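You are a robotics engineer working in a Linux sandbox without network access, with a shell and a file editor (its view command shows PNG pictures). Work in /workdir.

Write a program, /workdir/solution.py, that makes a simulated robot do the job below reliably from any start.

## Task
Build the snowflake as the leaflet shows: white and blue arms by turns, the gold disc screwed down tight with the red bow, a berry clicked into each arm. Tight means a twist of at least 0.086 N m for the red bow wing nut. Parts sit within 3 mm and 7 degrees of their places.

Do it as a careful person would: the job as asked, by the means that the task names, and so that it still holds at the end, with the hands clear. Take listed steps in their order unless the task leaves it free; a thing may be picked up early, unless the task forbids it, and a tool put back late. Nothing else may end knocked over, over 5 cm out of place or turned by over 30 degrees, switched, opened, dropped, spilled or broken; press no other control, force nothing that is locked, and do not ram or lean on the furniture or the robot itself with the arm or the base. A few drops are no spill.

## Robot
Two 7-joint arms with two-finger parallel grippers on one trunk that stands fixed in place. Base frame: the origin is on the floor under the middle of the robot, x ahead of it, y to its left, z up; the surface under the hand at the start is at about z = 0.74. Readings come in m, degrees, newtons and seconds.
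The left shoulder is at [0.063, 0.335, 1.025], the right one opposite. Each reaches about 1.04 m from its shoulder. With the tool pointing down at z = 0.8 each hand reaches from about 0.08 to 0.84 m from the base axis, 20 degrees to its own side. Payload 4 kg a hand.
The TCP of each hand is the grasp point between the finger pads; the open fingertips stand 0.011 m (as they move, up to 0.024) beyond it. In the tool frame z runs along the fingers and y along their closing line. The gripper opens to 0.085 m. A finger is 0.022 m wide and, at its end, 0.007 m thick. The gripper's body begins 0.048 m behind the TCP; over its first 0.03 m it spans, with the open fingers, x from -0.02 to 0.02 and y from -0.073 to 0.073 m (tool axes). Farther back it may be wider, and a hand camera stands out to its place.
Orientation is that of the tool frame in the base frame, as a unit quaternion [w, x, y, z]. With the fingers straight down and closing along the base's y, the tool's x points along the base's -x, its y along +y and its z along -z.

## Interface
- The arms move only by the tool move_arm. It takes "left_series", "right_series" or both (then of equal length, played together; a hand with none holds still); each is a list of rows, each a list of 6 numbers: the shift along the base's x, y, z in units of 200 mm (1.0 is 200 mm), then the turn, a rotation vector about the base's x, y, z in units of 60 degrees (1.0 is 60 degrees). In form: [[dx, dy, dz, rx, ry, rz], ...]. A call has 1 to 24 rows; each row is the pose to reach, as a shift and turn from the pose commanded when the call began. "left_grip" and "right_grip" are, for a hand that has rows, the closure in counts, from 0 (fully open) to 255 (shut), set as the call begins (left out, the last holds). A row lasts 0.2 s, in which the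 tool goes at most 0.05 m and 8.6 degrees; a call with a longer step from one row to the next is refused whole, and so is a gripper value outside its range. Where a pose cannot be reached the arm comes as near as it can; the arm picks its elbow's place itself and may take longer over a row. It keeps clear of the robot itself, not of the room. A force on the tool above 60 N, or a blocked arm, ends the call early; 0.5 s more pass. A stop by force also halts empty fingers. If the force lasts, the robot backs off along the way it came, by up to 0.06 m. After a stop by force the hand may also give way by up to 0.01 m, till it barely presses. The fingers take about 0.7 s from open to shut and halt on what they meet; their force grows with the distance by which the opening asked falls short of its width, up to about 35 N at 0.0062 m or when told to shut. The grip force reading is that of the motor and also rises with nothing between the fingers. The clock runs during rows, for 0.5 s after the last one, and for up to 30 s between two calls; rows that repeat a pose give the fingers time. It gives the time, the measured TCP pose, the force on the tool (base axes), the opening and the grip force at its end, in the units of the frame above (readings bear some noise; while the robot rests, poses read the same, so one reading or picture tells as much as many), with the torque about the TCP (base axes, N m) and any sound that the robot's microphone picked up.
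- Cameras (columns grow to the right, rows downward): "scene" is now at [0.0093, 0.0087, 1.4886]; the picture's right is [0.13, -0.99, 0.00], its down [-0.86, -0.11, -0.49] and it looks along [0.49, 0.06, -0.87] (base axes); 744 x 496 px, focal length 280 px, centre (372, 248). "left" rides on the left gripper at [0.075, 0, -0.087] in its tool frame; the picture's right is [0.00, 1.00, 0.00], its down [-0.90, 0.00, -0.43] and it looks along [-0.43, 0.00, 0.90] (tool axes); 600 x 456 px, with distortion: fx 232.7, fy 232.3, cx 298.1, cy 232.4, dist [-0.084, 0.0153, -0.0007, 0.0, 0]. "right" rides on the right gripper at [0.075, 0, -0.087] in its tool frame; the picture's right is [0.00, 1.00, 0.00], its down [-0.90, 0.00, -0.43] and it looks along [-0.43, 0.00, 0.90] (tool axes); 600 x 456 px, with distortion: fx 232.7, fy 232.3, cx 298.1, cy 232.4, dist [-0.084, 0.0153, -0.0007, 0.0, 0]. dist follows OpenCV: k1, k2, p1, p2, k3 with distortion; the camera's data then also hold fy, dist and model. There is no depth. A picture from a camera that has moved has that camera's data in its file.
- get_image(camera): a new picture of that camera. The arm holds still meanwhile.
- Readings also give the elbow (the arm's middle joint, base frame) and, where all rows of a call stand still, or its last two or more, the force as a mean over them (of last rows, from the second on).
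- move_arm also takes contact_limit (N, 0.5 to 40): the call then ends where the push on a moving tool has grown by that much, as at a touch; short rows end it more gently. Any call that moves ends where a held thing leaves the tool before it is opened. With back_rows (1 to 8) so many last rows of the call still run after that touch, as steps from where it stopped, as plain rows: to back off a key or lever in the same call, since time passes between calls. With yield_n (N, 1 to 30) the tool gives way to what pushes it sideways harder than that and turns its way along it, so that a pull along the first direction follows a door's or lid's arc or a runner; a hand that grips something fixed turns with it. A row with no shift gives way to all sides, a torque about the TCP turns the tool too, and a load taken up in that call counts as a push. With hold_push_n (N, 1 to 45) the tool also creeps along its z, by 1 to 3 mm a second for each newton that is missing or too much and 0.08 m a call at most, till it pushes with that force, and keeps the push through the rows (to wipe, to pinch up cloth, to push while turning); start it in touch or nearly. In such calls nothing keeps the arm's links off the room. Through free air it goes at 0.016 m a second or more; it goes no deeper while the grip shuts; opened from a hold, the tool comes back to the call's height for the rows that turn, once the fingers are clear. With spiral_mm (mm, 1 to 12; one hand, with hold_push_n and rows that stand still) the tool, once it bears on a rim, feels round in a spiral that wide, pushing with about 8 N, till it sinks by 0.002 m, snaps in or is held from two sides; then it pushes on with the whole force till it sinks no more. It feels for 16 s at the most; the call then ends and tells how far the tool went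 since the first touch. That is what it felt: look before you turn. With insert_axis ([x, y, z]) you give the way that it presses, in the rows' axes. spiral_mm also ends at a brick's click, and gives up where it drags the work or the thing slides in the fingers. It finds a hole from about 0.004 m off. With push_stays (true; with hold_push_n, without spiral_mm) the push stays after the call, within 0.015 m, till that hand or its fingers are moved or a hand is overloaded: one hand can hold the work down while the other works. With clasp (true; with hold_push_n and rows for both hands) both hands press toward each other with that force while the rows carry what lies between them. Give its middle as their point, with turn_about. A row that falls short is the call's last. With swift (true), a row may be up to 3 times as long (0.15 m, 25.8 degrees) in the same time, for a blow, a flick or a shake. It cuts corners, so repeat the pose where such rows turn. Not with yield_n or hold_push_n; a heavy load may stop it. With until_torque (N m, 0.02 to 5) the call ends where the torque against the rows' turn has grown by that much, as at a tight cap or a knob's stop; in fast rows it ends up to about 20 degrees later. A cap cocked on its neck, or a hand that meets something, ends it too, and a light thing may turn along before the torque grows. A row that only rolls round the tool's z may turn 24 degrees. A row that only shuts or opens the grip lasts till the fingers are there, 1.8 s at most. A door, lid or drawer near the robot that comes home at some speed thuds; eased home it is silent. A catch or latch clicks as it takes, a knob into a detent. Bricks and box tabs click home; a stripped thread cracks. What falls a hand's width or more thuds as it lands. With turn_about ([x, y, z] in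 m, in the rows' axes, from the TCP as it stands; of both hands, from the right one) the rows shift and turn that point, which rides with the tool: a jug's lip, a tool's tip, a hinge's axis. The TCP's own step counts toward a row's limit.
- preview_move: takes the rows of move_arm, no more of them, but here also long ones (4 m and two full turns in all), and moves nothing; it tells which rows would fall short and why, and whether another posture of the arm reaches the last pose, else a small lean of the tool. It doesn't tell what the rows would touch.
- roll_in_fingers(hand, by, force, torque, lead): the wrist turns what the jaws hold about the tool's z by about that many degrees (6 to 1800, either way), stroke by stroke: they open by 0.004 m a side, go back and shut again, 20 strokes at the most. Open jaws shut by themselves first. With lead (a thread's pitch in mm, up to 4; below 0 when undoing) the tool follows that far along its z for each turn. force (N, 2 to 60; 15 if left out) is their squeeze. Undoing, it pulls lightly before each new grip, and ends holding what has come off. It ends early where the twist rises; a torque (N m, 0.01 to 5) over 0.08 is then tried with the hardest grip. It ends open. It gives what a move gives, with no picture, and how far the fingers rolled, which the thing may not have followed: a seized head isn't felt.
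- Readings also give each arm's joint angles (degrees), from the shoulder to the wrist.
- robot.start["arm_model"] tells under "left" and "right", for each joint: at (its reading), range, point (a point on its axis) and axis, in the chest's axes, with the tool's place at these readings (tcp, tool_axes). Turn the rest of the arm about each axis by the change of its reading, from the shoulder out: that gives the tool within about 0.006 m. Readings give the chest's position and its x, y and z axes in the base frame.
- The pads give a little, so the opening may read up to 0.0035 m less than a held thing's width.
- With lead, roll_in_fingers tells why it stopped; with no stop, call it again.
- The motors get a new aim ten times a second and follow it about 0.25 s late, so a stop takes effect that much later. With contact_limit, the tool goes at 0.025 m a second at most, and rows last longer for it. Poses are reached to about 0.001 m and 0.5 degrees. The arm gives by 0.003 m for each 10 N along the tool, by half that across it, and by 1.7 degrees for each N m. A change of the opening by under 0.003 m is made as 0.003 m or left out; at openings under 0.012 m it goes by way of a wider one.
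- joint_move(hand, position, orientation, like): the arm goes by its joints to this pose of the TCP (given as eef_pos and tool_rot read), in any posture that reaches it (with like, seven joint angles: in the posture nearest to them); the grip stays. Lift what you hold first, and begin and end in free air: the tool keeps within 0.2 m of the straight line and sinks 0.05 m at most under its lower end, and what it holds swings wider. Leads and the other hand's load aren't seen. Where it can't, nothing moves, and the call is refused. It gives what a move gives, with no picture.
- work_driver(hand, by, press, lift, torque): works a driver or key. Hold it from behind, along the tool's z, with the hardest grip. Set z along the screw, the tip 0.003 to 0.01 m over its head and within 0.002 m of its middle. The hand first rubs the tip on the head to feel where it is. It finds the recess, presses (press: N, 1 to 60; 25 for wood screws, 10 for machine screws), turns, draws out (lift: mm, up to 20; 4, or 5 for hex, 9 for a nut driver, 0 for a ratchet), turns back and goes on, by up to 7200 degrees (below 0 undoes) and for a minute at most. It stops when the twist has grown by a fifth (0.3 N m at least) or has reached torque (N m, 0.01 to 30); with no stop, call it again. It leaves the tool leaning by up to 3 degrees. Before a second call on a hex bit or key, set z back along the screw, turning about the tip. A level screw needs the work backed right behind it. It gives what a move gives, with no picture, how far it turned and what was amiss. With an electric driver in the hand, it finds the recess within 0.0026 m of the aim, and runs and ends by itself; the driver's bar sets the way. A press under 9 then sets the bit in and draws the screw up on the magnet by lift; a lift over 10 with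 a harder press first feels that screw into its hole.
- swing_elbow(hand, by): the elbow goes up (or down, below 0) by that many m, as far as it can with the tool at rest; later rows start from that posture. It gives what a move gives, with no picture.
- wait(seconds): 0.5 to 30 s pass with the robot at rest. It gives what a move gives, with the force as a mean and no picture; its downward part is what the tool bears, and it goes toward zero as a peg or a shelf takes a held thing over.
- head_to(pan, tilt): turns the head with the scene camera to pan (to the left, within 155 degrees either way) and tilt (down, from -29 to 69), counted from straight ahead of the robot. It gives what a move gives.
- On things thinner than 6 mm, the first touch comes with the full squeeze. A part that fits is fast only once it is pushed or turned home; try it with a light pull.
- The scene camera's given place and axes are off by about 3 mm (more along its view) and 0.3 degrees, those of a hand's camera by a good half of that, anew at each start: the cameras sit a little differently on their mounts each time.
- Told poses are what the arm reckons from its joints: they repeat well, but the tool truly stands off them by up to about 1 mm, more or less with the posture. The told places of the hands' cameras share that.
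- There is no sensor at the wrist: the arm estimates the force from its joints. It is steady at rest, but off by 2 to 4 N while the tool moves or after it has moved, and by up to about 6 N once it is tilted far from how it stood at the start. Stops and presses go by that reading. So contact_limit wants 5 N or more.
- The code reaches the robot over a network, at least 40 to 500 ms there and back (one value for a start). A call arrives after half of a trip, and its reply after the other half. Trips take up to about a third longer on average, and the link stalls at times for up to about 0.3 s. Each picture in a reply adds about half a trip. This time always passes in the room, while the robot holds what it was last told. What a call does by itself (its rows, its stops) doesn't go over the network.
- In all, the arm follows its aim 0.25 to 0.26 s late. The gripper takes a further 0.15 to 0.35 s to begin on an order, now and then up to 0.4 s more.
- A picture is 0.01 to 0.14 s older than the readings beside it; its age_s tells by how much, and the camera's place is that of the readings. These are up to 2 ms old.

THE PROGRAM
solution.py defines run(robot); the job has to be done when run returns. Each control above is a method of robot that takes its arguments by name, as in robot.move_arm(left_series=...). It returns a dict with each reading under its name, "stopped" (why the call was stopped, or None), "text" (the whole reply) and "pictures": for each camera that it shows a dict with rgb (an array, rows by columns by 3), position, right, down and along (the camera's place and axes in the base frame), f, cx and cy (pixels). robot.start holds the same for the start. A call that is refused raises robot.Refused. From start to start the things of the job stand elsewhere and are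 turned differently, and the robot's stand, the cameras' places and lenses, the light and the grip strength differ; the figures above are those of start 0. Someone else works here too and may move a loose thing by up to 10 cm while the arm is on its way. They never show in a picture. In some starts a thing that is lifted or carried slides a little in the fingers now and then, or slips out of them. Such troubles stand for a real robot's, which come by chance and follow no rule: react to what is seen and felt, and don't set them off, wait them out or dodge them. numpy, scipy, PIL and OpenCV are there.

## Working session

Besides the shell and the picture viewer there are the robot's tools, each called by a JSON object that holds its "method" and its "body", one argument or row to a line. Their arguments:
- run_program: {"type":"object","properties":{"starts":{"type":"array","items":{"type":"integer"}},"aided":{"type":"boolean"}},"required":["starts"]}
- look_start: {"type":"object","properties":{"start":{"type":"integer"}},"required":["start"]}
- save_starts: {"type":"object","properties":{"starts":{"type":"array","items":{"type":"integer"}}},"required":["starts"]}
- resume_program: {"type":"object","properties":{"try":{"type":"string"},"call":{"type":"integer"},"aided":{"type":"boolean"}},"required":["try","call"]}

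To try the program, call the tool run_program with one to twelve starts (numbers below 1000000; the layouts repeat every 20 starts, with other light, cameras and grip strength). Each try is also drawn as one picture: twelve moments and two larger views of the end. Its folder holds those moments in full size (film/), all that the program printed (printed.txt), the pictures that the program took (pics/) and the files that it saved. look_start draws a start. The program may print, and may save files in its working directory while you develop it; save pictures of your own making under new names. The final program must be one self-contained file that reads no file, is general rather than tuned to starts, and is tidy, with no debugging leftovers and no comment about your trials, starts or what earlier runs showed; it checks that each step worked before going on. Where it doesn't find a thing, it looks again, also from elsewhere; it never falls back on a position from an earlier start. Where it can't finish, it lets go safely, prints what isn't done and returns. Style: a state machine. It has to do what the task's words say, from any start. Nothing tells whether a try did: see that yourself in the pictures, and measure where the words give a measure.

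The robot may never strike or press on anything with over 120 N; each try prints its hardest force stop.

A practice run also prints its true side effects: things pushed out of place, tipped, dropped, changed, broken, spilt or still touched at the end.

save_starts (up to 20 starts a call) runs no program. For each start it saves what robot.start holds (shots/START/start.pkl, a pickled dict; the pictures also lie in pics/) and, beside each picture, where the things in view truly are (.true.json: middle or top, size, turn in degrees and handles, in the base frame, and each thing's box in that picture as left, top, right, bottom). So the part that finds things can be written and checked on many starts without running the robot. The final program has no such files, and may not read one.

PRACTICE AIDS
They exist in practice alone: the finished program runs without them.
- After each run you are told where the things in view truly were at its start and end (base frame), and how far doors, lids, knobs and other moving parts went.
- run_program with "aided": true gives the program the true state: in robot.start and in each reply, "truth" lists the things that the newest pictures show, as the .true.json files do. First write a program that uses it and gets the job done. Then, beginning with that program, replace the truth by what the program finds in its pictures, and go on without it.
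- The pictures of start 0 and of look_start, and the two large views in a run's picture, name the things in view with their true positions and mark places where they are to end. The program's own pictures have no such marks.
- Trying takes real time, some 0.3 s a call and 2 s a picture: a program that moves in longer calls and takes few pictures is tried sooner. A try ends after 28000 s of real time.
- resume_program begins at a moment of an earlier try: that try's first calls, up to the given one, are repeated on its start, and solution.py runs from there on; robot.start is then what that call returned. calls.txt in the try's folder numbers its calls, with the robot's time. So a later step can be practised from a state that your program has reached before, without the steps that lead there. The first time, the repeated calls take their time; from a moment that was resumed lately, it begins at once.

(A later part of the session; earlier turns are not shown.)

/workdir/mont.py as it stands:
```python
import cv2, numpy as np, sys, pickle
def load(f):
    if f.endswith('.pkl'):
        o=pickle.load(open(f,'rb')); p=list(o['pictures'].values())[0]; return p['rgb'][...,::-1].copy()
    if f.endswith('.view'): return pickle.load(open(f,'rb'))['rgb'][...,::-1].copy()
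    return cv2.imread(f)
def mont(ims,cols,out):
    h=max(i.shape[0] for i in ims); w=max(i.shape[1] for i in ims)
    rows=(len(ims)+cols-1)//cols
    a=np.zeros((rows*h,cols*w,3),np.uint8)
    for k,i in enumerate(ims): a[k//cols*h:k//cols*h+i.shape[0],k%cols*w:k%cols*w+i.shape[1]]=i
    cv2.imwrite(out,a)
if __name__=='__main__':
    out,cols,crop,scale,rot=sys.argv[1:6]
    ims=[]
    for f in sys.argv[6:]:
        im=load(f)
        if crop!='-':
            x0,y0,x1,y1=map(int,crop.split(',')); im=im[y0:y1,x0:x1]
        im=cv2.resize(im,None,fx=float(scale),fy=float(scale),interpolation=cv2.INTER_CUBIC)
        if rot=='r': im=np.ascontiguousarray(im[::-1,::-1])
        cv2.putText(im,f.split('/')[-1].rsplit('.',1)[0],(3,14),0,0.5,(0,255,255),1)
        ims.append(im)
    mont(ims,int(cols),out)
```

{"method": "run_program", "body": {
  "starts": [153,154,155,156,157,158,159,160,161,162,163,170],
  "aided": true
}}

```text
start 153: the program ran to its end; ended at 1668 s after 942 calls; force stops 0; side effects: none; picture: runs/042_start153/film.png
truly, at the start (base frame, m): white snowflake arm middle [0.462, 0.387, 0.749], turned -79.0 degrees; blue snowflake arm middle [0.409, 0.235, 0.758], turned -90.0 degrees; white snowflake arm middle [0.41, 0.165, 0.758], turned -90.0 degrees; blue snowflake arm middle [0.327, -0.153, 0.758], turned 105.0 degrees; white snowflake arm middle [0.409, -0.235, 0.758], turned -90.0 degrees; blue snowflake arm middle [0.369, -0.37, 0.755], turned 61.0 degrees; gold cover disc middle [0.53, -0.19, 0.756], turned -90.0 degrees; red berry peg middle [0.615, 0.354, 0.746], turned -7.0 degrees; red berry peg middle [0.632, 0.274, 0.746], turned 126.0 degrees; red berry peg middle [0.55, 0.295, 0.757], turned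 -104.0 degrees; red berry peg middle [0.549, -0.059, 0.757], turned 158.0 degrees; red berry peg middle [0.505, 0.237, 0.757], turned -66.0 degrees; red berry peg middle [0.568, 0.233, 0.757], turned -133.0 degrees; red bow wing nut middle [0.507, -0.319, 0.756], turned 0.0 degrees; snowflake leaflet middle [0.733, -0.063, 0.873], turned -99.0 degrees; snowflake hub middle [0.428, 0.0, 0.769], turned -90.0 degrees
truly, at the end (base frame, m): white snowflake arm middle [0.392, -0.063, 0.758], turned 148.0 degrees; blue snowflake arm middle [0.464, -0.063, 0.758], turned -152.0 degrees; white snowflake arm middle [0.502, 0.0, 0.758], turned -89.0 degrees; blue snowflake arm middle [0.465, 0.061, 0.758], turned -30.0 degrees; white snowflake arm middle [0.393, 0.062, 0.758], turned 30.0 degrees; blue snowflake arm middle [0.357, 0.0, 0.758], turned 89.0 degrees; gold cover disc middle [0.43, -0.001, 0.774], turned -87.0 degrees; red berry peg middle [0.469, 0.069, 0.769], turned 79.0 degrees; red berry peg middle [0.468, -0.071, 0.769], turned -10.0 degrees; red berry peg middle [0.389, 0.07, 0.77], turned -75.0 degrees; red berry peg middle [0.51, 0.0, 0.769], turned 157.0 degrees; red berry peg middle [0.388, -0.07, 0.77], turned -15.0 degrees; red berry peg middle [0.348, 0.0, 0.769], turned -175.0 degrees; red bow wing nut middle [0.43, -0.001, 0.788], turned -10.0 degrees
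1666 The snowflake is built.
cpu 144

start 154: the program ran to its end; ended at 912 s after 737 calls; force stops 0; side effects: none; picture: runs/042_start154/film.png
truly, at the start (base frame, m): white snowflake arm middle [0.384, 0.248, 0.758], turned -91.0 degrees; blue snowflake arm middle [0.359, 0.185, 0.758], turned -90.0 degrees; white snowflake arm middle [0.359, 0.115, 0.758], turned -90.0 degrees; blue snowflake arm middle [0.36, -0.215, 0.758], turned -90.0 degrees; white snowflake arm middle [0.36, -0.285, 0.758], turned -90.0 degrees; blue snowflake arm middle [0.36, -0.422, 0.756], turned 163.0 degrees; gold cover disc middle [0.48, -0.24, 0.756], turned -90.0 degrees; red berry peg middle [0.393, 0.325, 0.746], turned 144.0 degrees; red berry peg middle [0.478, 0.245, 0.765], turned -90.0 degrees; red berry peg middle [0.521, 0.213, 0.757], turned 165.0 degrees; red berry peg middle [0.478, 0.156, 0.765], turned -19.0 degrees; red berry peg middle [0.493, -0.101, 0.757], turned 108.0 degrees; red berry peg middle [0.478, 0.125, 0.765], turned -90.0 degrees; red bow wing nut middle [0.487, -0.384, 0.756], turned -49.0 degrees; snowflake leaflet middle [0.693, -0.093, 0.873], turned -95.0 degrees; snowflake hub middle [0.378, -0.05, 0.769], turned -90.0 degrees
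truly, at the end (base frame, m): white snowflake arm middle [0.452, -0.051, 0.758], turned -90.0 degrees; blue snowflake arm middle [0.308, -0.049, 0.758], turned 89.0 degrees; white snowflake arm middle [0.345, 0.013, 0.758], turned 28.0 degrees; blue snowflake arm middle [0.416, 0.011, 0.758], turned -30.0 degrees; white snowflake arm middle [0.342, -0.113, 0.758], turned 149.0 degrees; blue snowflake arm middle [0.415, -0.114, 0.758], turned -150.0 degrees; gold cover disc middle [0.38, -0.051, 0.774], turned -89.0 degrees; red berry peg middle [0.419, -0.121, 0.769], turned 132.0 degrees; red berry peg middle [0.341, 0.021, 0.769], turned -93.0 degrees; red berry peg middle [0.337, -0.12, 0.77], turned -81.0 degrees; red berry peg middle [0.421, 0.019, 0.769], turned -18.0 degrees; red berry peg middle [0.299, -0.048, 0.769], turned -34.0 degrees; red berry peg middle [0.46, -0.052, 0.769], turned -87.0 degrees; red bow wing nut middle [0.379, -0.05, 0.788], turned 163.0 degrees
911 The snowflake is built.
cpu 82

start 155: the program ran to its end; ended at 1563 s after 1015 calls; force stops 0; side effects: none; picture: runs/042_start155/film.png
truly, at the start (base frame, m): white snowflake arm middle [0.427, 0.261, 0.758], turned 25.0 degrees; blue snowflake arm middle [0.459, 0.135, 0.758], turned -90.0 degrees; white snowflake arm middle [0.459, 0.065, 0.758], turned -90.0 degrees; blue snowflake arm middle [0.442, -0.236, 0.758], turned 52.0 degrees; white snowflake arm middle [0.46, -0.335, 0.758], turned -90.0 degrees; blue snowflake arm middle [0.46, -0.405, 0.758], turned -90.0 degrees; gold cover disc middle [0.567, -0.29, 0.756], turned -150.0 degrees; red berry peg middle [0.509, 0.256, 0.757], turned 174.0 degrees; red berry peg middle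 [0.611, 0.173, 0.757], turned -19.0 degrees; red berry peg middle [0.651, 0.214, 0.746], turned 122.0 degrees; red berry peg middle [0.578, 0.135, 0.765], turned -90.0 degrees; red berry peg middle [0.578, 0.105, 0.765], turned -90.0 degrees; red berry peg middle [0.539, 0.112, 0.757], turned 41.0 degrees; red bow wing nut middle [0.545, -0.413, 0.756], turned -101.0 degrees; snowflake hub middle [0.478, -0.1, 0.769], turned -90.0 degrees; snowflake work board middle [0.488, -0.1, 0.751], turned -90.0 degrees
truly, at the end (base frame, m): white snowflake arm middle [0.551, -0.101, 0.758], turned -91.0 degrees; blue snowflake arm middle [0.516, -0.039, 0.758], turned -33.0 degrees; white snowflake arm middle [0.444, -0.037, 0.758], turned 28.0 degrees; blue snowflake arm middle [0.405, -0.099, 0.758], turned 89.0 degrees; white snowflake arm middle [0.443, -0.162, 0.758], turned 151.0 degrees; blue snowflake arm middle [0.514, -0.162, 0.758], turned -150.0 degrees; gold cover disc middle [0.479, -0.1, 0.774], turned -130.0 degrees; red berry peg middle [0.397, -0.099, 0.77], turned -144.0 degrees; red berry peg middle [0.439, -0.17, 0.769], turned -165.0 degrees; red berry peg middle [0.651, 0.214, 0.746], turned 122.0 degrees; red berry peg middle [0.559, -0.101, 0.769], turned -90.0 degrees; red berry peg middle [0.44, -0.029, 0.77], turned 14.0 degrees; red bow wing nut middle [0.479, -0.1, 0.788], turned 2.0 degrees; snowflake hub middle [0.479, -0.1, 0.769], turned -90.0 degrees
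342 pick: the right hand fell short: stopped in row 2 (right hand): the held thing left the tool; the commanded po
1081 choose: there is no way to take the berry
1092 choose: there is no way to take the berry
1106 choose: there is no way to take the berry
1117 choose: there is no way to take the berry
1133 choose: there is no way to take the berry
1145 choose: there is no way to take the berry
1157 choose: there is no way to take the berry
1168 choose: there is no way to take the berry
1178 choose: there is no way to take the berry
1190 choose: there is no way to take the berry
1206 choose: there is no way to take the berry
1217 choose: there is no way to take the berry
1231 choose: there is no way to take the berry
1243 choose: there is no way to take the berry
1259 choose: there is no way to take the berry
1271 choose: there is no way to take the berry
1283 choose: there is no way to take the berry
1294 choose: there is no way to take the berry
1304 choose: there is no way to take the berry
1316 choose: there is no way to take the berry
1332 choose: there is no way to take the berry
1343 choose: there is no way to take the berry
1356 choose: there is no way to take the berry
1368 choose: there is no way to take the berry
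1384 choose: there is no way to take the berry
1395 choose: there is no way to take the berry
1407 choose: there is no way to take the berry
1419 choose: there is no way to take the berry
1429 choose: there is no way to take the berry
1441 choose: there is no way to take the berry
1457 choose: there is no way to take the berry
1468 choose: there is no way to take the berry
1482 choose: there is no way to take the berry
1494 choose: there is no way to take the berry
1510 choose: there is no way to take the berry
1522 choose: there is no way to take the berry
1534 choose: there is no way to take the berry
1545 choose: there is no way to take the berry
1555 choose: there is no way to take the berry
1561 Not done: 1 x berry not built in.
cpu 146

start 156: the program ran to its end; ended at 934 s after 743 calls; force stops 0; side effects: none; picture: runs/042_start156/film.png
truly, at the start (base frame, m): white snowflake arm middle [0.379, 0.287, 0.753], turned 126.0 degrees; blue snowflake arm middle [0.359, 0.135, 0.758], turned -90.0 degrees; white snowflake arm middle [0.359, 0.065, 0.758], turned -90.0 degrees; blue snowflake arm middle [0.437, -0.199, 0.758], turned 76.0 degrees; white snowflake arm middle [0.36, -0.335, 0.758], turned -90.0 degrees; blue snowflake arm middle [0.391, -0.443, 0.758], turned -159.0 degrees; gold cover disc middle [0.48, -0.29, 0.756], turned -90.0 degrees; red berry peg middle [0.294, -0.021, 0.757], turned -12.0 degrees; red berry peg middle [0.532, 0.181, 0.757], turned -48.0 degrees; red berry peg middle [0.478, 0.165, 0.765], turned -90.0 degrees; red berry peg middle [0.583, 0.144, 0.746], turned 40.0 degrees; red berry peg middle [0.478, 0.105, 0.765], turned -90.0 degrees; red berry peg middle [0.446, 0.136, 0.757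], turned -81.0 degrees; red bow wing nut middle [0.503, -0.466, 0.753], turned 22.0 degrees; snowflake hub middle [0.378, -0.1, 0.769], turned -90.0 degrees; snowflake work board middle [0.388, -0.1, 0.751], turned -90.0 degrees
truly, at the end (base frame, m): white snowflake arm middle [0.34, -0.162, 0.758], turned 150.0 degrees; blue snowflake arm middle [0.414, -0.036, 0.758], turned -30.0 degrees; white snowflake arm middle [0.449, -0.099, 0.758], turned -89.0 degrees; blue snowflake arm middle [0.413, -0.161, 0.758], turned -151.0 degrees; white snowflake arm middle [0.342, -0.037, 0.758], turned 30.0 degrees; blue snowflake arm middle [0.305, -0.099, 0.758], turned 90.0 degrees; gold cover disc middle [0.378, -0.1, 0.774], turned -88.0 degrees; red berry peg middle [0.296, -0.099, 0.769], turned -125.0 degrees; red berry peg middle [0.336, -0.169, 0.769], turned 70.0 degrees; red berry peg middle [0.419, -0.028, 0.769], turned -91.0 degrees; red berry peg middle [0.337, -0.03, 0.769], turned -43.0 degrees; red berry peg middle [0.458, -0.099, 0.769], turned -90.0 degrees; red berry peg middle [0.417, -0.169, 0.769], turned 164.0 degrees; red bow wing nut middle [0.377, -0.099, 0.788], turned -173.0 degrees; snowflake hub middle [0.377, -0.099, 0.769], turned -90.0 degrees; snowflake work board middle [0.388, -0.1, 0.751], turned -90.0 degrees
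932 The snowflake is built.
cpu 84

start 157: the program ran to its end; ended at 1070 s after 745 calls; force stops 0; side effects: none; picture: runs/042_start157/film.png
truly, at the start (base frame, m): white snowflake arm middle [0.418, 0.383, 0.755], turned -34.0 degrees; blue snowflake arm middle [0.409, 0.235, 0.758], turned -90.0 degrees; white snowflake arm middle [0.409, 0.165, 0.758], turned -90.0 degrees; blue snowflake arm middle [0.428, -0.134, 0.758], turned -121.0 degrees; white snowflake arm middle [0.41, -0.235, 0.758], turned -90.0 degrees; blue snowflake arm middle [0.44, -0.347, 0.758], turned 83.0 degrees; gold cover disc middle [0.53, -0.19, 0.756], turned -90.0 degrees; red berry peg middle [0.519, 0.395, 0.746], turned 135.0 degrees; red berry peg middle [0.528, 0.295, 0.765], turned -90.0 degrees; red berry peg middle [0.596, 0.281, 0.746], turned 71.0 degrees; red berry peg middle [0.528, 0.235, 0.765], turned -90.0 degrees; red berry peg middle [0.612, 0.227, 0.746], turned -62.0 degrees; red berry peg middle [0.48, 0.222, 0.757], turned -112.0 degrees; red bow wing nut middle [0.567, -0.282, 0.756], turned 177.0 degrees; snowflake hub middle [0.428, 0.0, 0.769], turned -90.0 degrees; snowflake work board middle [0.438, 0.0, 0.751], turned -90.0 degrees
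truly, at the end (base frame, m): white snowflake arm middle [0.392, -0.062, 0.758], turned 151.0 degrees; blue snowflake arm middle [0.463, -0.063, 0.758], turned -151.0 degrees; white snowflake arm middle [0.393, 0.061, 0.758], turned 31.0 degrees; blue snowflake arm middle [0.465, 0.062, 0.758], turned -30.0 degrees; white snowflake arm middle [0.501, -0.001, 0.758], turned -91.0 degrees; blue snowflake arm middle [0.357, 0.0, 0.758], turned 90.0 degrees; gold cover disc middle [0.429, -0.001, 0.774], turned -88.0 degrees; red berry peg middle [0.349, 0.0, 0.769], turned -142.0 degrees; red berry peg middle [0.51, -0.002, 0.769], turned -91.0 degrees; red berry peg middle [0.467, -0.07, 0.769], turned 89.0 degrees; red berry peg middle [0.469, 0.069, 0.769], turned -91.0 degrees; red berry peg middle [0.388, -0.07, 0.77], turned 157.0 degrees; red berry peg middle [0.388, 0.069, 0.77], turned 115.0 degrees; red bow wing nut middle [0.428, 0.0, 0.788], turned -166.0 degrees
1068 The snowflake is built.
cpu 76

start 158: the program ran to its end; ended at 1172 s after 909 calls; force stops 0; side effects: none; picture: runs/042_start158/film.png
truly, at the start (base frame, m): white snowflake arm middle [0.488, 0.32, 0.756], turned -55.0 degrees; blue snowflake arm middle [0.459, 0.185, 0.758], turned -90.0 degrees; white snowflake arm middle [0.46, 0.115, 0.758], turned -90.0 degrees; blue snowflake arm middle [0.448, -0.205, 0.758], turned -67.0 degrees; white snowflake arm middle [0.459, -0.285, 0.758], turned -90.0 degrees; blue snowflake arm middle [0.399, -0.386, 0.758], turned 159.0 degrees; gold cover disc middle [0.58, -0.24, 0.756], turned -90.0 degrees; red berry peg middle [0.611, 0.343, 0.746], turned -141.0 degrees; red berry peg middle [0.578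, 0.245, 0.765], turned -90.0 degrees; red berry peg middle [0.666, 0.205, 0.746], turned -83.0 degrees; red berry peg middle [0.536, 0.176, 0.757], turned 115.0 degrees; red berry peg middle [0.578, 0.155, 0.765], turned -90.0 degrees; red berry peg middle [0.631, 0.173, 0.757], turned -87.0 degrees; red bow wing nut middle [0.594, -0.424, 0.752], turned 120.0 degrees; snowflake hub middle [0.478, -0.05, 0.769], turned -90.0 degrees; snowflake work board middle [0.488, -0.05, 0.751], turned -90.0 degrees
truly, at the end (base frame, m): white snowflake arm middle [0.552, -0.052, 0.758], turned -91.0 degrees; blue snowflake arm middle [0.407, -0.051, 0.758], turned 91.0 degrees; white snowflake arm middle [0.443, -0.113, 0.758], turned 150.0 degrees; blue snowflake arm middle [0.516, -0.113, 0.758], turned -149.0 degrees; white snowflake arm middle [0.444, 0.012, 0.758], turned 29.0 degrees; blue snowflake arm middle [0.516, 0.011, 0.758], turned -31.0 degrees; gold cover disc middle [0.479, -0.051, 0.774], turned -90.0 degrees; red berry peg middle [0.44, 0.019, 0.769], turned 125.0 degrees; red berry peg middle [0.56, -0.052, 0.769], turned -90.0 degrees; red berry peg middle [0.399, -0.051, 0.769], turned -171.0 degrees; red berry peg middle [0.439, -0.12, 0.769], turned 118.0 degrees; red berry peg middle [0.52, 0.018, 0.769], turned -108.0 degrees; red berry peg middle [0.52, -0.12, 0.769], turned 138.0 degrees; red bow wing nut middle [0.479, -0.051, 0.788], turned 96.0 degrees
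157 pick: the right hand fell short: stopped in row 4 (right hand): the held thing left the tool; the commanded po
772 place: the left hand fell short: stopped in row 8 (left hand): the held thing left the tool; the commanded pos
1171 The snowflake is built.
cpu 105

start 159: the program ran to its end; ended at 1239 s after 935 calls; force stops 0; side effects: none; picture: runs/042_start159/film.png
truly, at the start (base frame, m): white snowflake arm middle [0.363, 0.28, 0.758], turned -13.0 degrees; blue snowflake arm middle [0.409, 0.185, 0.758], turned -90.0 degrees; white snowflake arm middle [0.409, 0.115, 0.758], turned -90.0 degrees; blue snowflake arm middle [0.403, -0.172, 0.758], turned 14.0 degrees; white snowflake arm middle [0.41, -0.285, 0.758], turned -90.0 degrees; blue snowflake arm middle [0.437, -0.424, 0.755], turned 56.0 degrees; gold cover disc middle [0.529, -0.257, 0.756], turned -105.0 degrees; red berry peg middle [0.44, 0.356, 0.748], turned -86.0 degrees; red berry peg middle [0.573, 0.22, 0.757], turned -160.0 degrees; red berry peg middle [0.502, 0.241, 0.757], turned 30.0 degrees; red berry peg middle [0.612, 0.184, 0.746], turned -175.0 degrees; red berry peg middle [0.571, -0.106, 0.757], turned -137.0 degrees; red berry peg middle [0.575, 0.188, 0.757], turned -68.0 degrees; red bow wing nut middle [0.489, -0.339, 0.756], turned -42.0 degrees; snowflake leaflet middle [0.71, -0.093, 0.873], turned -92.0 degrees; snowflake hub middle [0.428, -0.05, 0.769], turned -90.0 degrees
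truly, at the end (base frame, m): white snowflake arm middle [0.501, -0.05, 0.758], turned -91.0 degrees; blue snowflake arm middle [0.465, -0.112, 0.758], turned -150.0 degrees; white snowflake arm middle [0.393, 0.012, 0.758], turned 30.0 degrees; blue snowflake arm middle [0.465, 0.014, 0.758], turned -30.0 degrees; white snowflake arm middle [0.392, -0.112, 0.758], turned 149.0 degrees; blue snowflake arm middle [0.357, -0.05, 0.758], turned 90.0 degrees; gold cover disc middle [0.43, -0.05, 0.774], turned -103.0 degrees; red berry peg middle [0.388, 0.02, 0.769], turned -116.0 degrees; red berry peg middle [0.469, 0.021, 0.769], turned 25.0 degrees; red berry peg middle [0.509, -0.05, 0.769], turned -74.0 degrees; red berry peg middle [0.349, -0.05, 0.769], turned -76.0 degrees; red berry peg middle [0.469, -0.12, 0.769], turned -72.0 degrees; red berry peg middle [0.387, -0.119, 0.77], turned -166.0 degrees; red bow wing nut middle [0.429, -0.05, 0.788], turned 156.0 degrees
81 pick: the white arm is not between the fingers
574 approach: there is no way to take the berry
1237 The snowflake is built.
cpu 122

start 160: the program ran to its end; ended at 1399 s after 864 calls; force stops 0; side effects: none; picture: runs/042_start160/film.png
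truly, at the start (base frame, m): white snowflake arm middle [0.359, 0.386, 0.749], turned 97.0 degrees; blue snowflake arm middle [0.36, 0.235, 0.758], turned -90.0 degrees; white snowflake arm middle [0.36, 0.165, 0.758], turned -90.0 degrees; blue snowflake arm middle [0.346, -0.116, 0.758], turned -147.0 degrees; white snowflake arm middle [0.359, -0.235, 0.758], turned -90.0 degrees; blue snowflake arm middle [0.318, -0.333, 0.758], turned -173.0 degrees; gold cover disc middle [0.48, -0.19, 0.756], turned -90.0 degrees; red berry peg middle [0.464, 0.376, 0.746], turned 86.0 degrees; red berry peg middle [0.502, 0.276, 0.757], turned 70.0 degrees; red berry peg middle [0.58, 0.321, 0.746], turned -148.0 degrees; red berry peg middle [0.476, -0.054, 0.757], turned -78.0 degrees; red berry peg middle [0.416, -0.079, 0.757], turned 156.0 degrees; red berry peg middle [0.478, 0.175, 0.765], turned -90.0 degrees; red bow wing nut middle [0.501, -0.264, 0.756], turned 73.0 degrees; snowflake leaflet middle [0.686, 0.003, 0.873], turned -101.0 degrees; snowflake hub middle [0.378, 0.0, 0.769], turned -90.0 degrees
truly, at the end (base frame, m): white snowflake arm middle [0.341, -0.062, 0.758], turned 150.0 degrees; blue snowflake arm middle [0.306, 0.001, 0.758], turned 90.0 degrees; white snowflake arm middle [0.45, 0.0, 0.758], turned -90.0 degrees; blue snowflake arm middle [0.414, 0.063, 0.758], turned -30.0 degrees; white snowflake arm middle [0.343, 0.062, 0.758], turned 29.0 degrees; blue snowflake arm middle [0.413, -0.063, 0.758], turned -151.0 degrees; gold cover disc middle [0.378, 0.0, 0.774], turned -89.0 degrees; red berry peg middle [0.298, 0.001, 0.769], turned 67.0 degrees; red berry peg middle [0.417, -0.071, 0.769], turned -166.0 degrees; red berry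 peg middle [0.338, 0.07, 0.77], turned -65.0 degrees; red berry peg middle [0.337, -0.069, 0.77], turned -115.0 degrees; red berry peg middle [0.419, 0.071, 0.769], turned 165.0 degrees; red berry peg middle [0.458, 0.0, 0.769], turned -89.0 degrees; red bow wing nut middle [0.378, 0.0, 0.788], turned -160.0 degrees
1397 The snowflake is built.
cpu 107

start 161: the program ran to its end; ended at 1160 s after 892 calls; force stops 0; side effects: none; picture: runs/042_start161/film.png
truly, at the start (base frame, m): white snowflake arm middle [0.606, 0.245, 0.758], turned 49.0 degrees; blue snowflake arm middle [0.559, 0.135, 0.758], turned -90.0 degrees; white snowflake arm middle [0.559, 0.065, 0.758], turned -90.0 degrees; blue snowflake arm middle [0.522, -0.236, 0.758], turned -26.0 degrees; white snowflake arm middle [0.56, -0.335, 0.758], turned -90.0 degrees; blue snowflake arm middle [0.627, -0.472, 0.756], turned -142.0 degrees; gold cover disc middle [0.68, -0.29, 0.756], turned -90.0 degrees; red berry peg middle [0.645, 0.153, 0.757], turned 110.0 degrees; red berry peg middle [0.705, 0.204, 0.757], turned -63.0 degrees; red berry peg middle [0.751, 0.2, 0.746], turned -92.0 degrees; red berry peg middle [0.779, 0.141, 0.746], turned -4.0 degrees; red berry peg middle [0.678, 0.105, 0.765], turned -90.0 degrees; red berry peg middle [0.72, 0.113, 0.757], turned 162.0 degrees; red bow wing nut middle [0.646, -0.379, 0.756], turned 149.0 degrees; snowflake hub middle [0.578, -0.1, 0.769], turned -90.0 degrees; snowflake work board middle [0.588, -0.1, 0.751], turned -90.0 degrees
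truly, at the end (base frame, m): white snowflake arm middle [0.541, -0.037, 0.758], turned 31.0 degrees; blue snowflake arm middle [0.613, -0.162, 0.758], turned -149.0 degrees; white snowflake arm middle [0.541, -0.161, 0.758], turned 149.0 degrees; blue snowflake arm middle [0.505, -0.099, 0.758], turned 90.0 degrees; white snowflake arm middle [0.649, -0.1, 0.758], turned -90.0 degrees; blue snowflake arm middle [0.613, -0.037, 0.758], turned -30.0 degrees; gold cover disc middle [0.577, -0.1, 0.774], turned -90.0 degrees; red berry peg middle [0.617, -0.03, 0.769], turned -105.0 degrees; red berry peg middle [0.537, -0.169, 0.77], turned -115.0 degrees; red berry peg middle [0.617, -0.169, 0.77], turned -104.0 degrees; red berry peg middle [0.497, -0.099, 0.769], turned 166.0 degrees; red berry peg middle [0.537, -0.03, 0.769], turned -90.0 degrees; red bow wing nut middle [0.577, -0.1, 0.788], turned 152.0 degrees
1159 The snowflake is built.
cpu 109

start 162: the program ran to its end; ended at 1162 s after 861 calls; force stops 0; side effects: none; picture: runs/042_start162/film.png
truly, at the start (base frame, m): white snowflake arm middle [0.502, 0.436, 0.754], turned 161.0 degrees; blue snowflake arm middle [0.51, 0.285, 0.758], turned -90.0 degrees; white snowflake arm middle [0.51, 0.215, 0.758], turned -90.0 degrees; blue snowflake arm middle [0.448, -0.117, 0.758], turned 84.0 degrees; white snowflake arm middle [0.509, -0.185, 0.758], turned -90.0 degrees; blue snowflake arm middle [0.562, -0.315, 0.757], turned -24.0 degrees; gold cover disc middle [0.63, -0.14, 0.756], turned -90.0 degrees; red berry peg middle [0.638, 0.451, 0.746], turned -133.0 degrees; red berry peg middle [0.717, 0.339, 0.746], turned -147.0 degrees; red berry peg middle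 [0.693, 0.298, 0.751], turned -10.0 degrees; red berry peg middle [0.58, 0.265, 0.757], turned -96.0 degrees; red berry peg middle [0.628, 0.255, 0.765], turned -90.0 degrees; red berry peg middle [0.737, 0.301, 0.746], turned -6.0 degrees; red bow wing nut middle [0.477, -0.324, 0.752], turned -68.0 degrees; snowflake hub middle [0.528, 0.05, 0.769], turned -90.0 degrees; snowflake work board middle [0.538, 0.05, 0.751], turned -90.0 degrees
truly, at the end (base frame, m): white snowflake arm middle [0.494, 0.112, 0.758], turned 30.0 degrees; blue snowflake arm middle [0.564, -0.013, 0.758], turned -151.0 degrees; white snowflake arm middle [0.601, 0.048, 0.758], turned -91.0 degrees; blue snowflake arm middle [0.566, 0.11, 0.758], turned -32.0 degrees; white snowflake arm middle [0.492, -0.012, 0.758], turned 150.0 degrees; blue snowflake arm middle [0.456, 0.051, 0.758], turned 90.0 degrees; gold cover disc middle [0.529, 0.049, 0.774], turned -86.0 degrees; red berry peg middle [0.571, 0.118, 0.77], turned -170.0 degrees; red berry peg middle [0.489, 0.119, 0.769], turned 160.0 degrees; red berry peg middle [0.568, -0.021, 0.77], turned 17.0 degrees; red berry peg middle [0.488, -0.019, 0.769], turned 26.0 degrees; red berry peg middle [0.609, 0.048, 0.769], turned -98.0 degrees; red berry peg middle [0.448, 0.051, 0.77], turned 136.0 degrees; red bow wing nut middle [0.529, 0.05, 0.788], turned 12.0 degrees
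1161 The snowflake is built.
cpu 94

start 163: the program ran to its end; ended at 985 s after 797 calls; force stops 0; side effects: none; picture: runs/042_start163/film.png
truly, at the start (base frame, m): white snowflake arm middle [0.411, 0.297, 0.758], turned -10.0 degrees; blue snowflake arm middle [0.359, 0.185, 0.758], turned -90.0 degrees; white snowflake arm middle [0.36, 0.115, 0.758], turned -90.0 degrees; blue snowflake arm middle [0.311, -0.183, 0.758], turned 155.0 degrees; white snowflake arm middle [0.359, -0.285, 0.758], turned -90.0 degrees; blue snowflake arm middle [0.333, -0.372, 0.758], turned -123.0 degrees; gold cover disc middle [0.46, -0.249, 0.756], turned -173.0 degrees; red berry peg middle [0.288, 0.244, 0.757], turned -150.0 degrees; red berry peg middle [0.478, 0.245, 0.765], turned -90.0 degrees; red berry peg middle [0.559, 0.248, 0.746], turned -33.0 degrees; red berry peg middle [0.513, 0.199, 0.757], turned 38.0 degrees; red berry peg middle [0.478, 0.155, 0.765], turned -90.0 degrees; red berry peg middle [0.527, 0.162, 0.757], turned -37.0 degrees; red bow wing nut middle [0.442, -0.424, 0.752], turned -150.0 degrees; snowflake leaflet middle [0.696, -0.055, 0.873], turned -103.0 degrees; snowflake hub middle [0.378, -0.05, 0.769], turned -90.0 degrees
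truly, at the end (base frame, m): white snowflake arm middle [0.45, -0.049, 0.758], turned -90.0 degrees; blue snowflake arm middle [0.414, -0.113, 0.758], turned -150.0 degrees; white snowflake arm middle [0.343, 0.013, 0.758], turned 29.0 degrees; blue snowflake arm middle [0.306, -0.049, 0.758], turned 90.0 degrees; white snowflake arm middle [0.343, -0.112, 0.758], turned 151.0 degrees; blue snowflake arm middle [0.414, 0.013, 0.758], turned -30.0 degrees; gold cover disc middle [0.379, -0.05, 0.774], turned -176.0 degrees; red berry peg middle [0.418, -0.12, 0.769], turned 25.0 degrees; red berry peg middle [0.418, 0.02, 0.769], turned -92.0 degrees; red berry peg middle [0.339, -0.119, 0.77], turned -166.0 degrees; red berry peg middle [0.338, 0.02, 0.77], turned 64.0 degrees; red berry peg middle [0.458, -0.049, 0.769], turned -91.0 degrees; red berry peg middle [0.297, -0.049, 0.77], turned -144.0 degrees; red bow wing nut middle [0.378, -0.049, 0.788], turned -9.0 degrees
984 The snowflake is built.
cpu 85

start 170: the program ran to its end; ended at 1559 s after 948 calls; force stops 0; side effects: none; picture: runs/042_start170/film.png
truly, at the start (base frame, m): white snowflake arm middle [0.321, 0.278, 0.758], turned 4.0 degrees; blue snowflake arm middle [0.453, 0.184, 0.758], turned -81.0 degrees; white snowflake arm middle [0.409, 0.115, 0.758], turned -90.0 degrees; blue snowflake arm middle [0.372, -0.17, 0.758], turned 176.0 degrees; white snowflake arm middle [0.342, -0.288, 0.758], turned 83.0 degrees; blue snowflake arm middle [0.484, -0.33, 0.758], turned 98.0 degrees; gold cover disc middle [0.53, -0.24, 0.756], turned -90.0 degrees; red berry peg middle [0.562, 0.334, 0.746], turned -176.0 degrees; red berry peg middle [0.605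, 0.248, 0.747], turned 69.0 degrees; red berry peg middle [0.565, 0.246, 0.757], turned -60.0 degrees; red berry peg middle [0.579, 0.184, 0.757], turned -93.0 degrees; red berry peg middle [0.513, -0.11, 0.757], turned 46.0 degrees; red berry peg middle [0.528, 0.125, 0.765], turned -90.0 degrees; red bow wing nut middle [0.54, -0.424, 0.752], turned -74.0 degrees; snowflake hub middle [0.428, -0.05, 0.769], turned -90.0 degrees; snowflake work board middle [0.438, -0.05, 0.751], turned -90.0 degrees
truly, at the end (base frame, m): white snowflake arm middle [0.392, -0.112, 0.758], turned 149.0 degrees; blue snowflake arm middle [0.464, -0.113, 0.758], turned -152.0 degrees; white snowflake arm middle [0.393, 0.013, 0.758], turned 30.0 degrees; blue snowflake arm middle [0.465, 0.012, 0.758], turned -29.0 degrees; white snowflake arm middle [0.502, -0.05, 0.758], turned -91.0 degrees; blue snowflake arm middle [0.356, -0.05, 0.758], turned 90.0 degrees; gold cover disc middle [0.429, -0.05, 0.774], turned -94.0 degrees; red berry peg middle [0.389, 0.02, 0.769], turned -174.0 degrees; red berry peg middle [0.347, -0.049, 0.769], turned 136.0 degrees; red berry peg middle [0.387, -0.119, 0.77], turned -165.0 degrees; red berry peg middle [0.468, -0.121, 0.769], turned 89.0 degrees; red berry peg middle [0.469, 0.02, 0.77], turned -64.0 degrees; red berry peg middle [0.51, -0.051, 0.769], turned -88.0 degrees; red bow wing nut middle [0.429, -0.05, 0.788], turned -19.0 degrees
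1557 The snowflake is built.
cpu 132
```

```bash
cd /workdir && cat lg.sh; ./lg.sh 042_start155 1040 1095 | cut -c1-200 | head -70; cat dev.py | head -80
```

```text
#!/bin/bash
# lg.sh run t0 t1 [grep -v pattern]
awk -v a=$2 -v b=$3 '$1>=a && $1<=b' /workdir/runs/$1*/log.txt | grep -v "${4:-flew\|CHOOSE}" | sed -e 's/  */ /g' -e 's/stopped in row [0-9]* ([a-z]* hand): the force on the tool changed.*far along[^h]*/CONTACT /' -e 's/\[ /[/g' | cut -c1-${W:-210}
1043.3 look 161 call 678 left [650.1 207. 825.4] ypr[-12.5 0.1 179.9] gap 0.0852
1043.3 saw ber[650, 208, 748]t72 missing []
1048.2 look 162 call 681 left [649.7 207.6 825.2] ypr[-67.5 -0. -180. ] gap 0.0852
1048.2 revised berry [650.5 208.2 747.9] ypr[-99.4 72.3 -0.1] t72 m 1.00 [1. 0.99]
1048.2 plan none
1052.1 look 163 call 684 left [649.5 207.7 825.3] ypr[-82.3 0.1 -179.9] gap 0.0852
1052.1 saw ber[650, 208, 748]t72 missing []
1056.8 look 164 call 687 left [650. 208.2 825.6] ypr[-137.5 0.3 180. ] gap 0.0852
1056.8 revised berry [650.4 208.2 747.9] ypr[-100.2 71.7 -0.1] t72 m 1.00 [1. 0.99]
1056.8 plan none
1061.8 look 165 call 690 left [650. 208.6 826.1] ypr[-82.4 0. 179.9] gap 0.0852
1061.8 saw ber[650, 209, 748]t72 missing []
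1066.5 look 166 call 693 left [649.9 208.6 825.5] ypr[-137.4 0.2 -179.9] gap 0.0852
1066.5 revised berry [650.4 208.3 747.8] ypr[-99.7 72.5 0.1] t72 m 1.00 [1. 0.94]
1066.5 plan none
1076.0 look 167 call 697 left [650.5 208.2 825. ] ypr[57.6 0.1 179.7] gap 0.0852
1076.0 saw ber[651, 208, 748]t73 missing []
1080.6 look 168 call 700 left [650.2 207.5 825.6] ypr[2.5 -0. -179.9] gap 0.0852
1080.6 revised berry [650.5 208.4 747.8] ypr[-98.9 73.6 1.1] t74 m 1.00 [1. 0.91]
1080.6 ** choose: there is no way to take the berry
1080.6 RECOVER call 700 cpu 75
1082.2 look 169 call 702 left [649.7 207.6 834.1] ypr[2.5 0. -180. ] gap 0.0852
1082.2 saw ber[650, 208, 748]t73 missing []
1082.2 plan none
1087.8 look 170 call 705 left [650. 207.6 824.3] ypr[57.8 0. 179.8] gap 0.0852
1087.8 saw ber[650, 208, 748]t73 missing []
1092.3 look 171 call 708 left [649.7 207.7 824.8] ypr[2.9 -0.1 -180. ] gap 0.0852
1092.3 revised berry [650.4 208.1 747.4] ypr[-98.4 72.1 1.2] t72 m 1.00 [1. 1.]
1092.3 ** choose: there is no way to take the berry
1092.3 RECOVER call 708 cpu 77
1093.8 look 172 call 710 left [649.3 207.9 834. ] ypr[2.9 -0.1 -180. ] gap 0.0852
1093.8 saw ber[650, 208, 748]t72 missing []
1093.8 plan none
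import glob, pickle, json, time
exec(''.join(open(f).read() for f in sorted(glob.glob('/workdir/src/[a-y]_*.py'))))
from mont import mont
np.set_printoptions(precision=4, suppress=True, linewidth=170)
NOM=np.eye(4); NOM[:3,:3]=Rotation.from_matrix(np.array([[0,1,0],[-0.9026,0,-0.4305],[-0.4305,0,0.9026]]).T).as_matrix(); NOM[:3,3]=[0.075,0,-0.087]
def pview(p,gap=0.085,hand=True): return View(p,NOM if hand else None,gap)
def pk(f,gap=0.085):
    o=pickle.load(open(f,'rb')); return pview(list(o['pictures'].values())[0],gap)
def png(f,gap=0.085):
    p=json.load(open(f[:-4]+'.json')); p['rgb']=cv2.imread(f)[...,::-1]; return pview(p,gap,'scene' not in f)
def desc(P): return '%s rv%s'%((P[:3,3]*1000).round(2),Rotation.from_matrix(P[:3,:3]).as_euler('ZYX',degrees=True).round(2))
def overlay(v,items,scale=4,size=None,mask=False,centre=None):
    pts=[]
    for shape,pose in items:
        for e in shape.edges(apply(inverse(pose),v.eye)): pts.append(v.project(apply(pose,e.points)))
    allp=np.vstack(pts) if pts else np.array([centre]); c=(allp.min(0)+allp.max(0))/2 if centre is None else np.array(centre)
    size=size or int((allp.max(0)-allp.min(0)).max()+20)
    x0,y0=np.round(c-size/2).astype(int)
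    M=np.array([[scale,0,-x0*scale],[0,scale,-y0*scale]],float)
    rgb=v.rgb.copy()
    if mask: rgb[v.fingers>0,0]+=70
    im=cv2.warpAffine(rgb.clip(0,255).astype(np.uint8)[...,::-1],M,(int(size*scale),int(size*scale)),flags=cv2.INTER_CUBIC)
    for p in (allp if pts else []): cv2.circle(im,tuple(np.round((p-[x0,y0])*scale*16).astype(int)),12,(0,255,0),-1,cv2.LINE_AA,4)
    return im
def vw(f):
    v=View.__new__(View); v.__dict__=pickle.load(open(f,'rb')); v.rgb=v.rgb.astype(np.float32); return v
NOMASK=np.zeros((456,600),np.uint8)
def run_dir(n): return [d for d in sorted(glob.glob(f'/workdir/runs/0[12][09]_start{n}')) if glob.glob(d+'/right_c2.view')][-1]
def truth(n):
    out=[]
    for f in glob.glob(f'/workdir/shots/{n%20}/pics/*.true.json'):
        t=json.load(open(f))
        for x in t['things']:
            if not any(o['name']==x['name'] and np.allclose(o['centre'],x['centre']) for o in out): out.append(x)
    return out
def calibrated(n):
    d=run_dir(n); hub=[x for x in truth(n) if 'hub' in x['name']][0]['centre']; out={}
    for h in ('left','right'):
        vs=[vw(f'{d}/{h}_c{i}.view') for i in range(3)]
        fs=[best_fit([v],HUB,[flat(hub[0]+a,hub[1]+b,.766) for a in (-.003,.003) for b in (-.003,.003)],(4,4,3,.5,.5,3)) for v in vs]
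        A=np.vstack([np.c_[np.eye(3)[:,:2],v.tool[:3,:3]] for v in vs]); y=np.concatenate([f.pose[:3,3]-[0,0,.766] for f in fs])
        s=np.linalg.lstsq(A,y,rcond=None)[0]
        for k in ('s0','s1','c0','c1','c2'):
            v=vw(f'{d}/{h}_{k}.view'); v.eye=v.eye-v.tool[:3,:3]@s[2:]; v.pose[:3,3]=v.eye; out[h[0]+k]=v
    return out,hub
KIND={'white snowflake arm':'white','blue snowflake arm':'blue','gold cover disc':'disc','red berry peg':'berry','red bow wing nut':'bow'}
def middle(t):
    return apply(t.pose,{'white':[.0021,0,-.009],'blue':[.0021,0,-.009],'disc':[0,0,.007],'bow':[0,0,.007],'berry':[0,0,-.0057]}[t.kind])
def compare(things,tr,tol=.003):
    out=[]; left=list(things)
    for x in tr:
        k=KIND.get(x['name'])
        if not k: continue
        c=[t for t in left if t.kind==k and apart(middle(t),x['centre'])<.025]
        if not c: out.append(f"MISS {k} {x['centre']}"); continue
        t=min(c,key=lambda t:apart(middle(t),x['centre'])); left.remove(t)
        e=middle(t)-x['centre']; dt=tilt_of(t.pose)-x['tilt']
        if np.linalg.norm(e)>tol or abs(dt)>8: out.append(f"{k} {x['centre']} err {(e*1000).round(1)} tilt {tilt_of(t.pose):.0f}/{x['tilt']}")
    return out+[f'EXTRA {t.kind} {t.position}' for t in left]
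def true_bench(n):
    tr=truth(n); hub=[x for x in tr if 'hub' in x['name']][0]['centre']
    B=Bench(flat(*hub[:2],.749),flat(*hub[:2],.766),flat(hub[0]+.29,hub[1],.74))
    for x in tr:
        k=KIND.get(x['name'])
        if not k: continue
        c=np.array(x['centre'])
        if k in SLOTS: P=flat(*c,x['yaw']+90)@shift(-.0021,0,.009)
        elif k=='disc': P=flat(*c)@shift(z=-.007)
        elif k=='bow': P=flat(*c,x['yaw'])@turn('x',90 if x['tilt']>60 else 0)@shift(z=-.007)
        elif x['tilt']<10: P=shift(*c)@shift(z=.0057)
        else: P=lying(c,BAZ(x['yaw']),90-x['tilt'])@shift(z=.0057)
        B.loose.append(Thing(k,P,.2))
    return B
BAZ=lambda y:y
def views(run):
    d=glob.glob(f'/workdir/runs/{run}*')[0]; ds=pickle.load(open(d+'/views.pkl','rb'))
    fs=[f for f in sorted(glob.glob(d+'/pics/*.png'),key=lambda f:int(f.split('/')[-1].split('_')[0])) if 'scene' not in f and '/000_' not in f]
    assert len(fs)==len(ds),(len(fs),len(ds))
    class Lazy:
        def __len__(s): return len(ds)
```

```bash
cd /workdir && sed -n 80,130p dev.py; cat x/dbg.py; cat x/cov3.py
```

```text
        def __len__(s): return len(ds)
        def __getitem__(s,i):
            v=View.__new__(View); v.__dict__=dict(ds[i]); v.rgb=cv2.imread(fs[i])[...,::-1].astype(np.float32); v.channels={}; v.file=fs[i]
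            v.fingers=v.cover([apply(v.tool,p) for p in finger_pieces(v.gap)]); return v
    return Lazy()
def show(ims,name='o.png',cols=3):
    ims=[(i.rgb[...,::-1].astype(np.uint8) if hasattr(i,'rgb') else i) for i in ims]
    H=max(i.shape[0] for i in ims); W=max(i.shape[1] for i in ims); rows=-(-len(ims)//cols)
    o=np.zeros((rows*H,min(cols,len(ims))*W,3),np.uint8)
    for k,i in enumerate(ims): o[k//cols*H:k//cols*H+i.shape[0],k%cols*W:k%cols*W+i.shape[1]]=i
    cv2.imwrite('/workdir/'+name,o)
def bench_of(run):
    d=glob.glob(f'/workdir/runs/{run}*')[0]
    try: board,l=pickle.load(open(d+'/bench.pkl','rb')); l=None if l is None else board@l
    except FileNotFoundError:
        v=png(sorted(glob.glob(d+'/pics/*scene.png'))[1]); board,_=find_board(v); l=find_leaflet(v,board)
    return Bench(board,board@shift(z=HUB_TOP),l)
def seen(B,v): B.loose=[]; return ' '.join(f"{t.kind[:3]}{(t.position*1e3).round().astype(int).tolist()}t{tilt_of(t.pose):.0f}" for t in B.observe(v))


# ---- development wrapper
import pickle, time, traceback, sys, warnings; warnings.simplefilter('ignore')
np.set_printoptions(precision=3, suppress=True, linewidth=200)
_log=open('log.txt','w'); _S={'job':None,'n':0,'views':[]}
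def desc(P): return '%s ypr%s'%((P[:3,3]*1000).round(1),Rotation.from_matrix(P[:3,:3]).as_euler('ZYX',degrees=True).round(1))
def L(*a):
    j=_S['job']; print('%6.1f'%(j.hands[0].readings['clock'] if j else 0),*a,file=_log,flush=True)
def wrap_(cls,name,after=None,before=None):
    f=getattr(cls,name) if cls else globals()[name]
    def g(*a,**k):
        if before: before(*a,**k)
        r=f(*a,**k)
        if after: after(r,*a,**k)
        return r
    if cls: setattr(cls,name,g)
    else: globals()[name]=g
def pdesc(p): return 'none' if not p.thing else f"{p.thing.kind} {desc(p.thing.pose)} d{p.thing.distance:.2f} {p.hand.name} cost {p.cost:.1f} g{p.grasp.cost:.1f} key {p.key} tool {desc(p.grasp.tool)} place {desc(p.place)}"
def _look(v,h):
    _S['views'].append(dict({k:x for k,x in v.__dict__.items() if k not in('rgb','channels','fingers')},name=h.name,gap=h.gap,call=_S['n']))
    L('  look',len(_S['views'])-1,'call',_S['n'],h.name,desc(v.tool),'gap',h.gap)
wrap_(Hand,'look',_look)
def _state(n):
    def b(j): _S['job']=j; L(n.upper(),'call',_S['n'],'cpu %.0f'%time.process_time())
    return b
for st in State:
    if st.name!='DONE': wrap_(Job,st.name.lower(),before=_state(st.name))
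wrap_(None,'next_move',lambda r,*a:L('  plan',pdesc(r)))
wrap_(None,'held_thing',lambda r,h,v,*a,**k:L('   held',desc(inverse(v.tool)@r.pose),'m %.2f'%_S['fit'].match,np.round(_S['fit'].matches,2)))
def _fit(r,*a,**k): _S['fit']=r
wrap_(None,'fit',_fit); wrap_(None,'best_fit',_fit)
wrap_(Skills,'seat',lambda r,s,v,key,*a:L('   seat',key,desc(r),'m %.2f seen %.2f'%(_S['fit'].match,_S['fit'].seen)))
wrap_(Hand,'sink',lambda r,h,d,f,*a,**k:L('   sink %.1f of %.1f'%(r*1e3,d*1e3),h.reading('force'),h.readings['stopped'],h.heard))
wrap_(Hand,'push',lambda r,h,d,f:L('   push %.1f %d N'%(d*1e3,f),r,desc(h.pose),'peak',_S.get('peak')),lambda h,*a:_S.update(peak=[]))
wrap_(Bench,'revise',lambda r,b,t,v:L('   revised',t.kind,desc(t.pose),'t%.0f'%tilt_of(t.pose),'m %.2f'%_S['again'].match,np.round(_S['again'].matches,2)))
wrap_(Finder,'again',lambda r,*a:_S.update(again=r))
wrap_(Hand,'follow',lambda r,h,*a,**k:_S.get('peak',[]).append(round(float(h.reading('force')[2]))))
wrap_(Hand,'can_follow',lambda r,h,p:r or L('   cannot follow',h.name,np.degrees(h.joints).round(),desc(p[-1]),_S['last']['text'][:150]))
wrap_(Skills,'sight',lambda r,s,v,kind,key:L('   sight',key,None if r[0] is None else desc(inverse(r[1])@r[0]),'m %.2f seen %.2f'%(_S['fit'].match,_S['fit'].seen)))
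wrap_(Bench,'adopt',lambda r,b,t:r and L('   ADOPT',t.kind,desc(t.pose)))
wrap_(None,'standing_berry',_fit)
wrap_(Hand,'grip',lambda r,h,g:L('   grip %.1f -> %.1f'%(g*1e3,r*1e3),h.reading('grip_force')))
wrap_(Hand,'repose',lambda r,h:L('   repose',h.name,np.degrees(h.joints).round()))
wrap_(Pilot,'fly',lambda r,p,h,g,*a,**k:L('   flew',h.name,desc(h.pose),np.degrees(h.joints).round()))
wrap_(Bench,'observe',lambda r,b,*a:L('   saw',' '.join(f"{t.kind[:3]}{(t.position*1e3).round().astype(int).tolist()}t{tilt_of(t.pose):.0f}" for t in r),'missing',b.missing()))
class Counting:
    def __init__(s,r): s.r=r; s.start=r.start; s.Refused=r.Refused
    def __getattr__(s,n):
        def f(**k):
            _S['n']+=1
            _S['last']=r=getattr(s.r,n)(**k)
            if n=='swing_elbow': L('   swing')
            if n=='get_image' and 'truth' in r: _S.setdefault('truths',[]).append((_S['n'],len(_S['views']),r['truth']))
            return r
        return f
_print=print
def print(*a,**k):
    if 'file' not in k: L('**',*a); a=('%.0f'%_S['job'].hands[0].readings['clock'],)+tuple(str(x)[:110] for x in a)
    _print(*a,**k)
def judge(robot):
    if 'truth' not in robot.start: return
    robot.head_to(pan=0,tilt=55); T=robot.get_image(camera='scene').get('truth')
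    pickle.dump((robot.start['truth'],T),open('truth.pkl','wb'))
def run(robot):
    try: Job(Counting(robot)).run(); judge(robot)
    except Exception: L(traceback.format_exc()); _print(traceback.format_exc()[-900:])
    b=_S['job'].bench; _print('cpu %.0f'%time.process_time()); pickle.dump((b.board,b.leaflet),open('bench.pkl','wb'))
    pickle.dump(_S['views'],open('views.pkl','wb')); pickle.dump(_S.get('truths'),open('truths.pkl','wb'))
import sys; sys.path.insert(0,'/workdir'); sys.path.insert(0,'/workdir/x')
from dev import *
from multiprocessing import Pool
from cov2 import LEAF,R
def trial(seed,ret=False,mode=None):
    mode=mode or MODE
    rng=np.random.default_rng(seed); n=seed%20
    st=pickle.load(open(f'/workdir/shots/{n}/start.pkl','rb'))
    hands=[Hand(R(),k,dict(st)) for k in ('left','right')]
    for h in hands: h.aim=h.parking
    B=true_bench(n); B.leaflet=LEAF[n]; B.leaflet_doubt=MM; B.loose=[]
    for k in COUNTS:
        for key,p in list(B.homes(k).items())[:5 if k=='berry' else 9]: B.built[key]=Thing(k,p)
    Lf=B.board@B.leaflet; d=(6.2+rng.uniform(0,1)**2*EXTRA)*MM
    for _ in range(999):
        p=[rng.uniform(-.0965,.0),.21+d,BALL_RADIUS] if mode=='side' else [-.0965-d,rng.uniform(.1,.21),BALL_RADIUS]
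        P=lying(p,rng.uniform(0,360),rng.choice([0,17])); q=apply(P,CLOUDS['berry'])
        inside=(q[:,0]>-.0965)&(q[:,1]<.21)
        if not np.any(inside&((q[:,2]<.003)|((q[:,0]+.0965<(q[:,2]-.005)*.577+.003)&(q[:,0]+.0965>(q[:,2]-.005)*.577)))): break
    t=Thing('berry',Lf@P,.2); B.loose=[t]; t0=time.time()
    if ret: return B,hands,t
    plan=next_move(B,hands,'berry',[t])
    return seed,plan.cost,time.time()-t0,P,B.hub[0,3],plan.grasp.cost if plan.grasp else 0,d
EXTRA=12
if __name__=='__main__':
    MODE=sys.argv[1]
    with Pool() as p: res=p.map(trial,range(int(sys.argv[2])),1)
    bad=[a for a in res if not np.isfinite(a[1])]
    print(MODE,len(bad),'of',len(res),'max cpu %.0f'%max(a[2] for a in res),'grasp costs',sorted(round(a[5],1) for a in res if a[5]))
    for a in bad: print('   ',a[0],(a[3][:2,3]*1e3).round(),round(heading(-a[3][:3,2])),'hubx',a[4],'d %.1f'%(a[6]*1e3))
```

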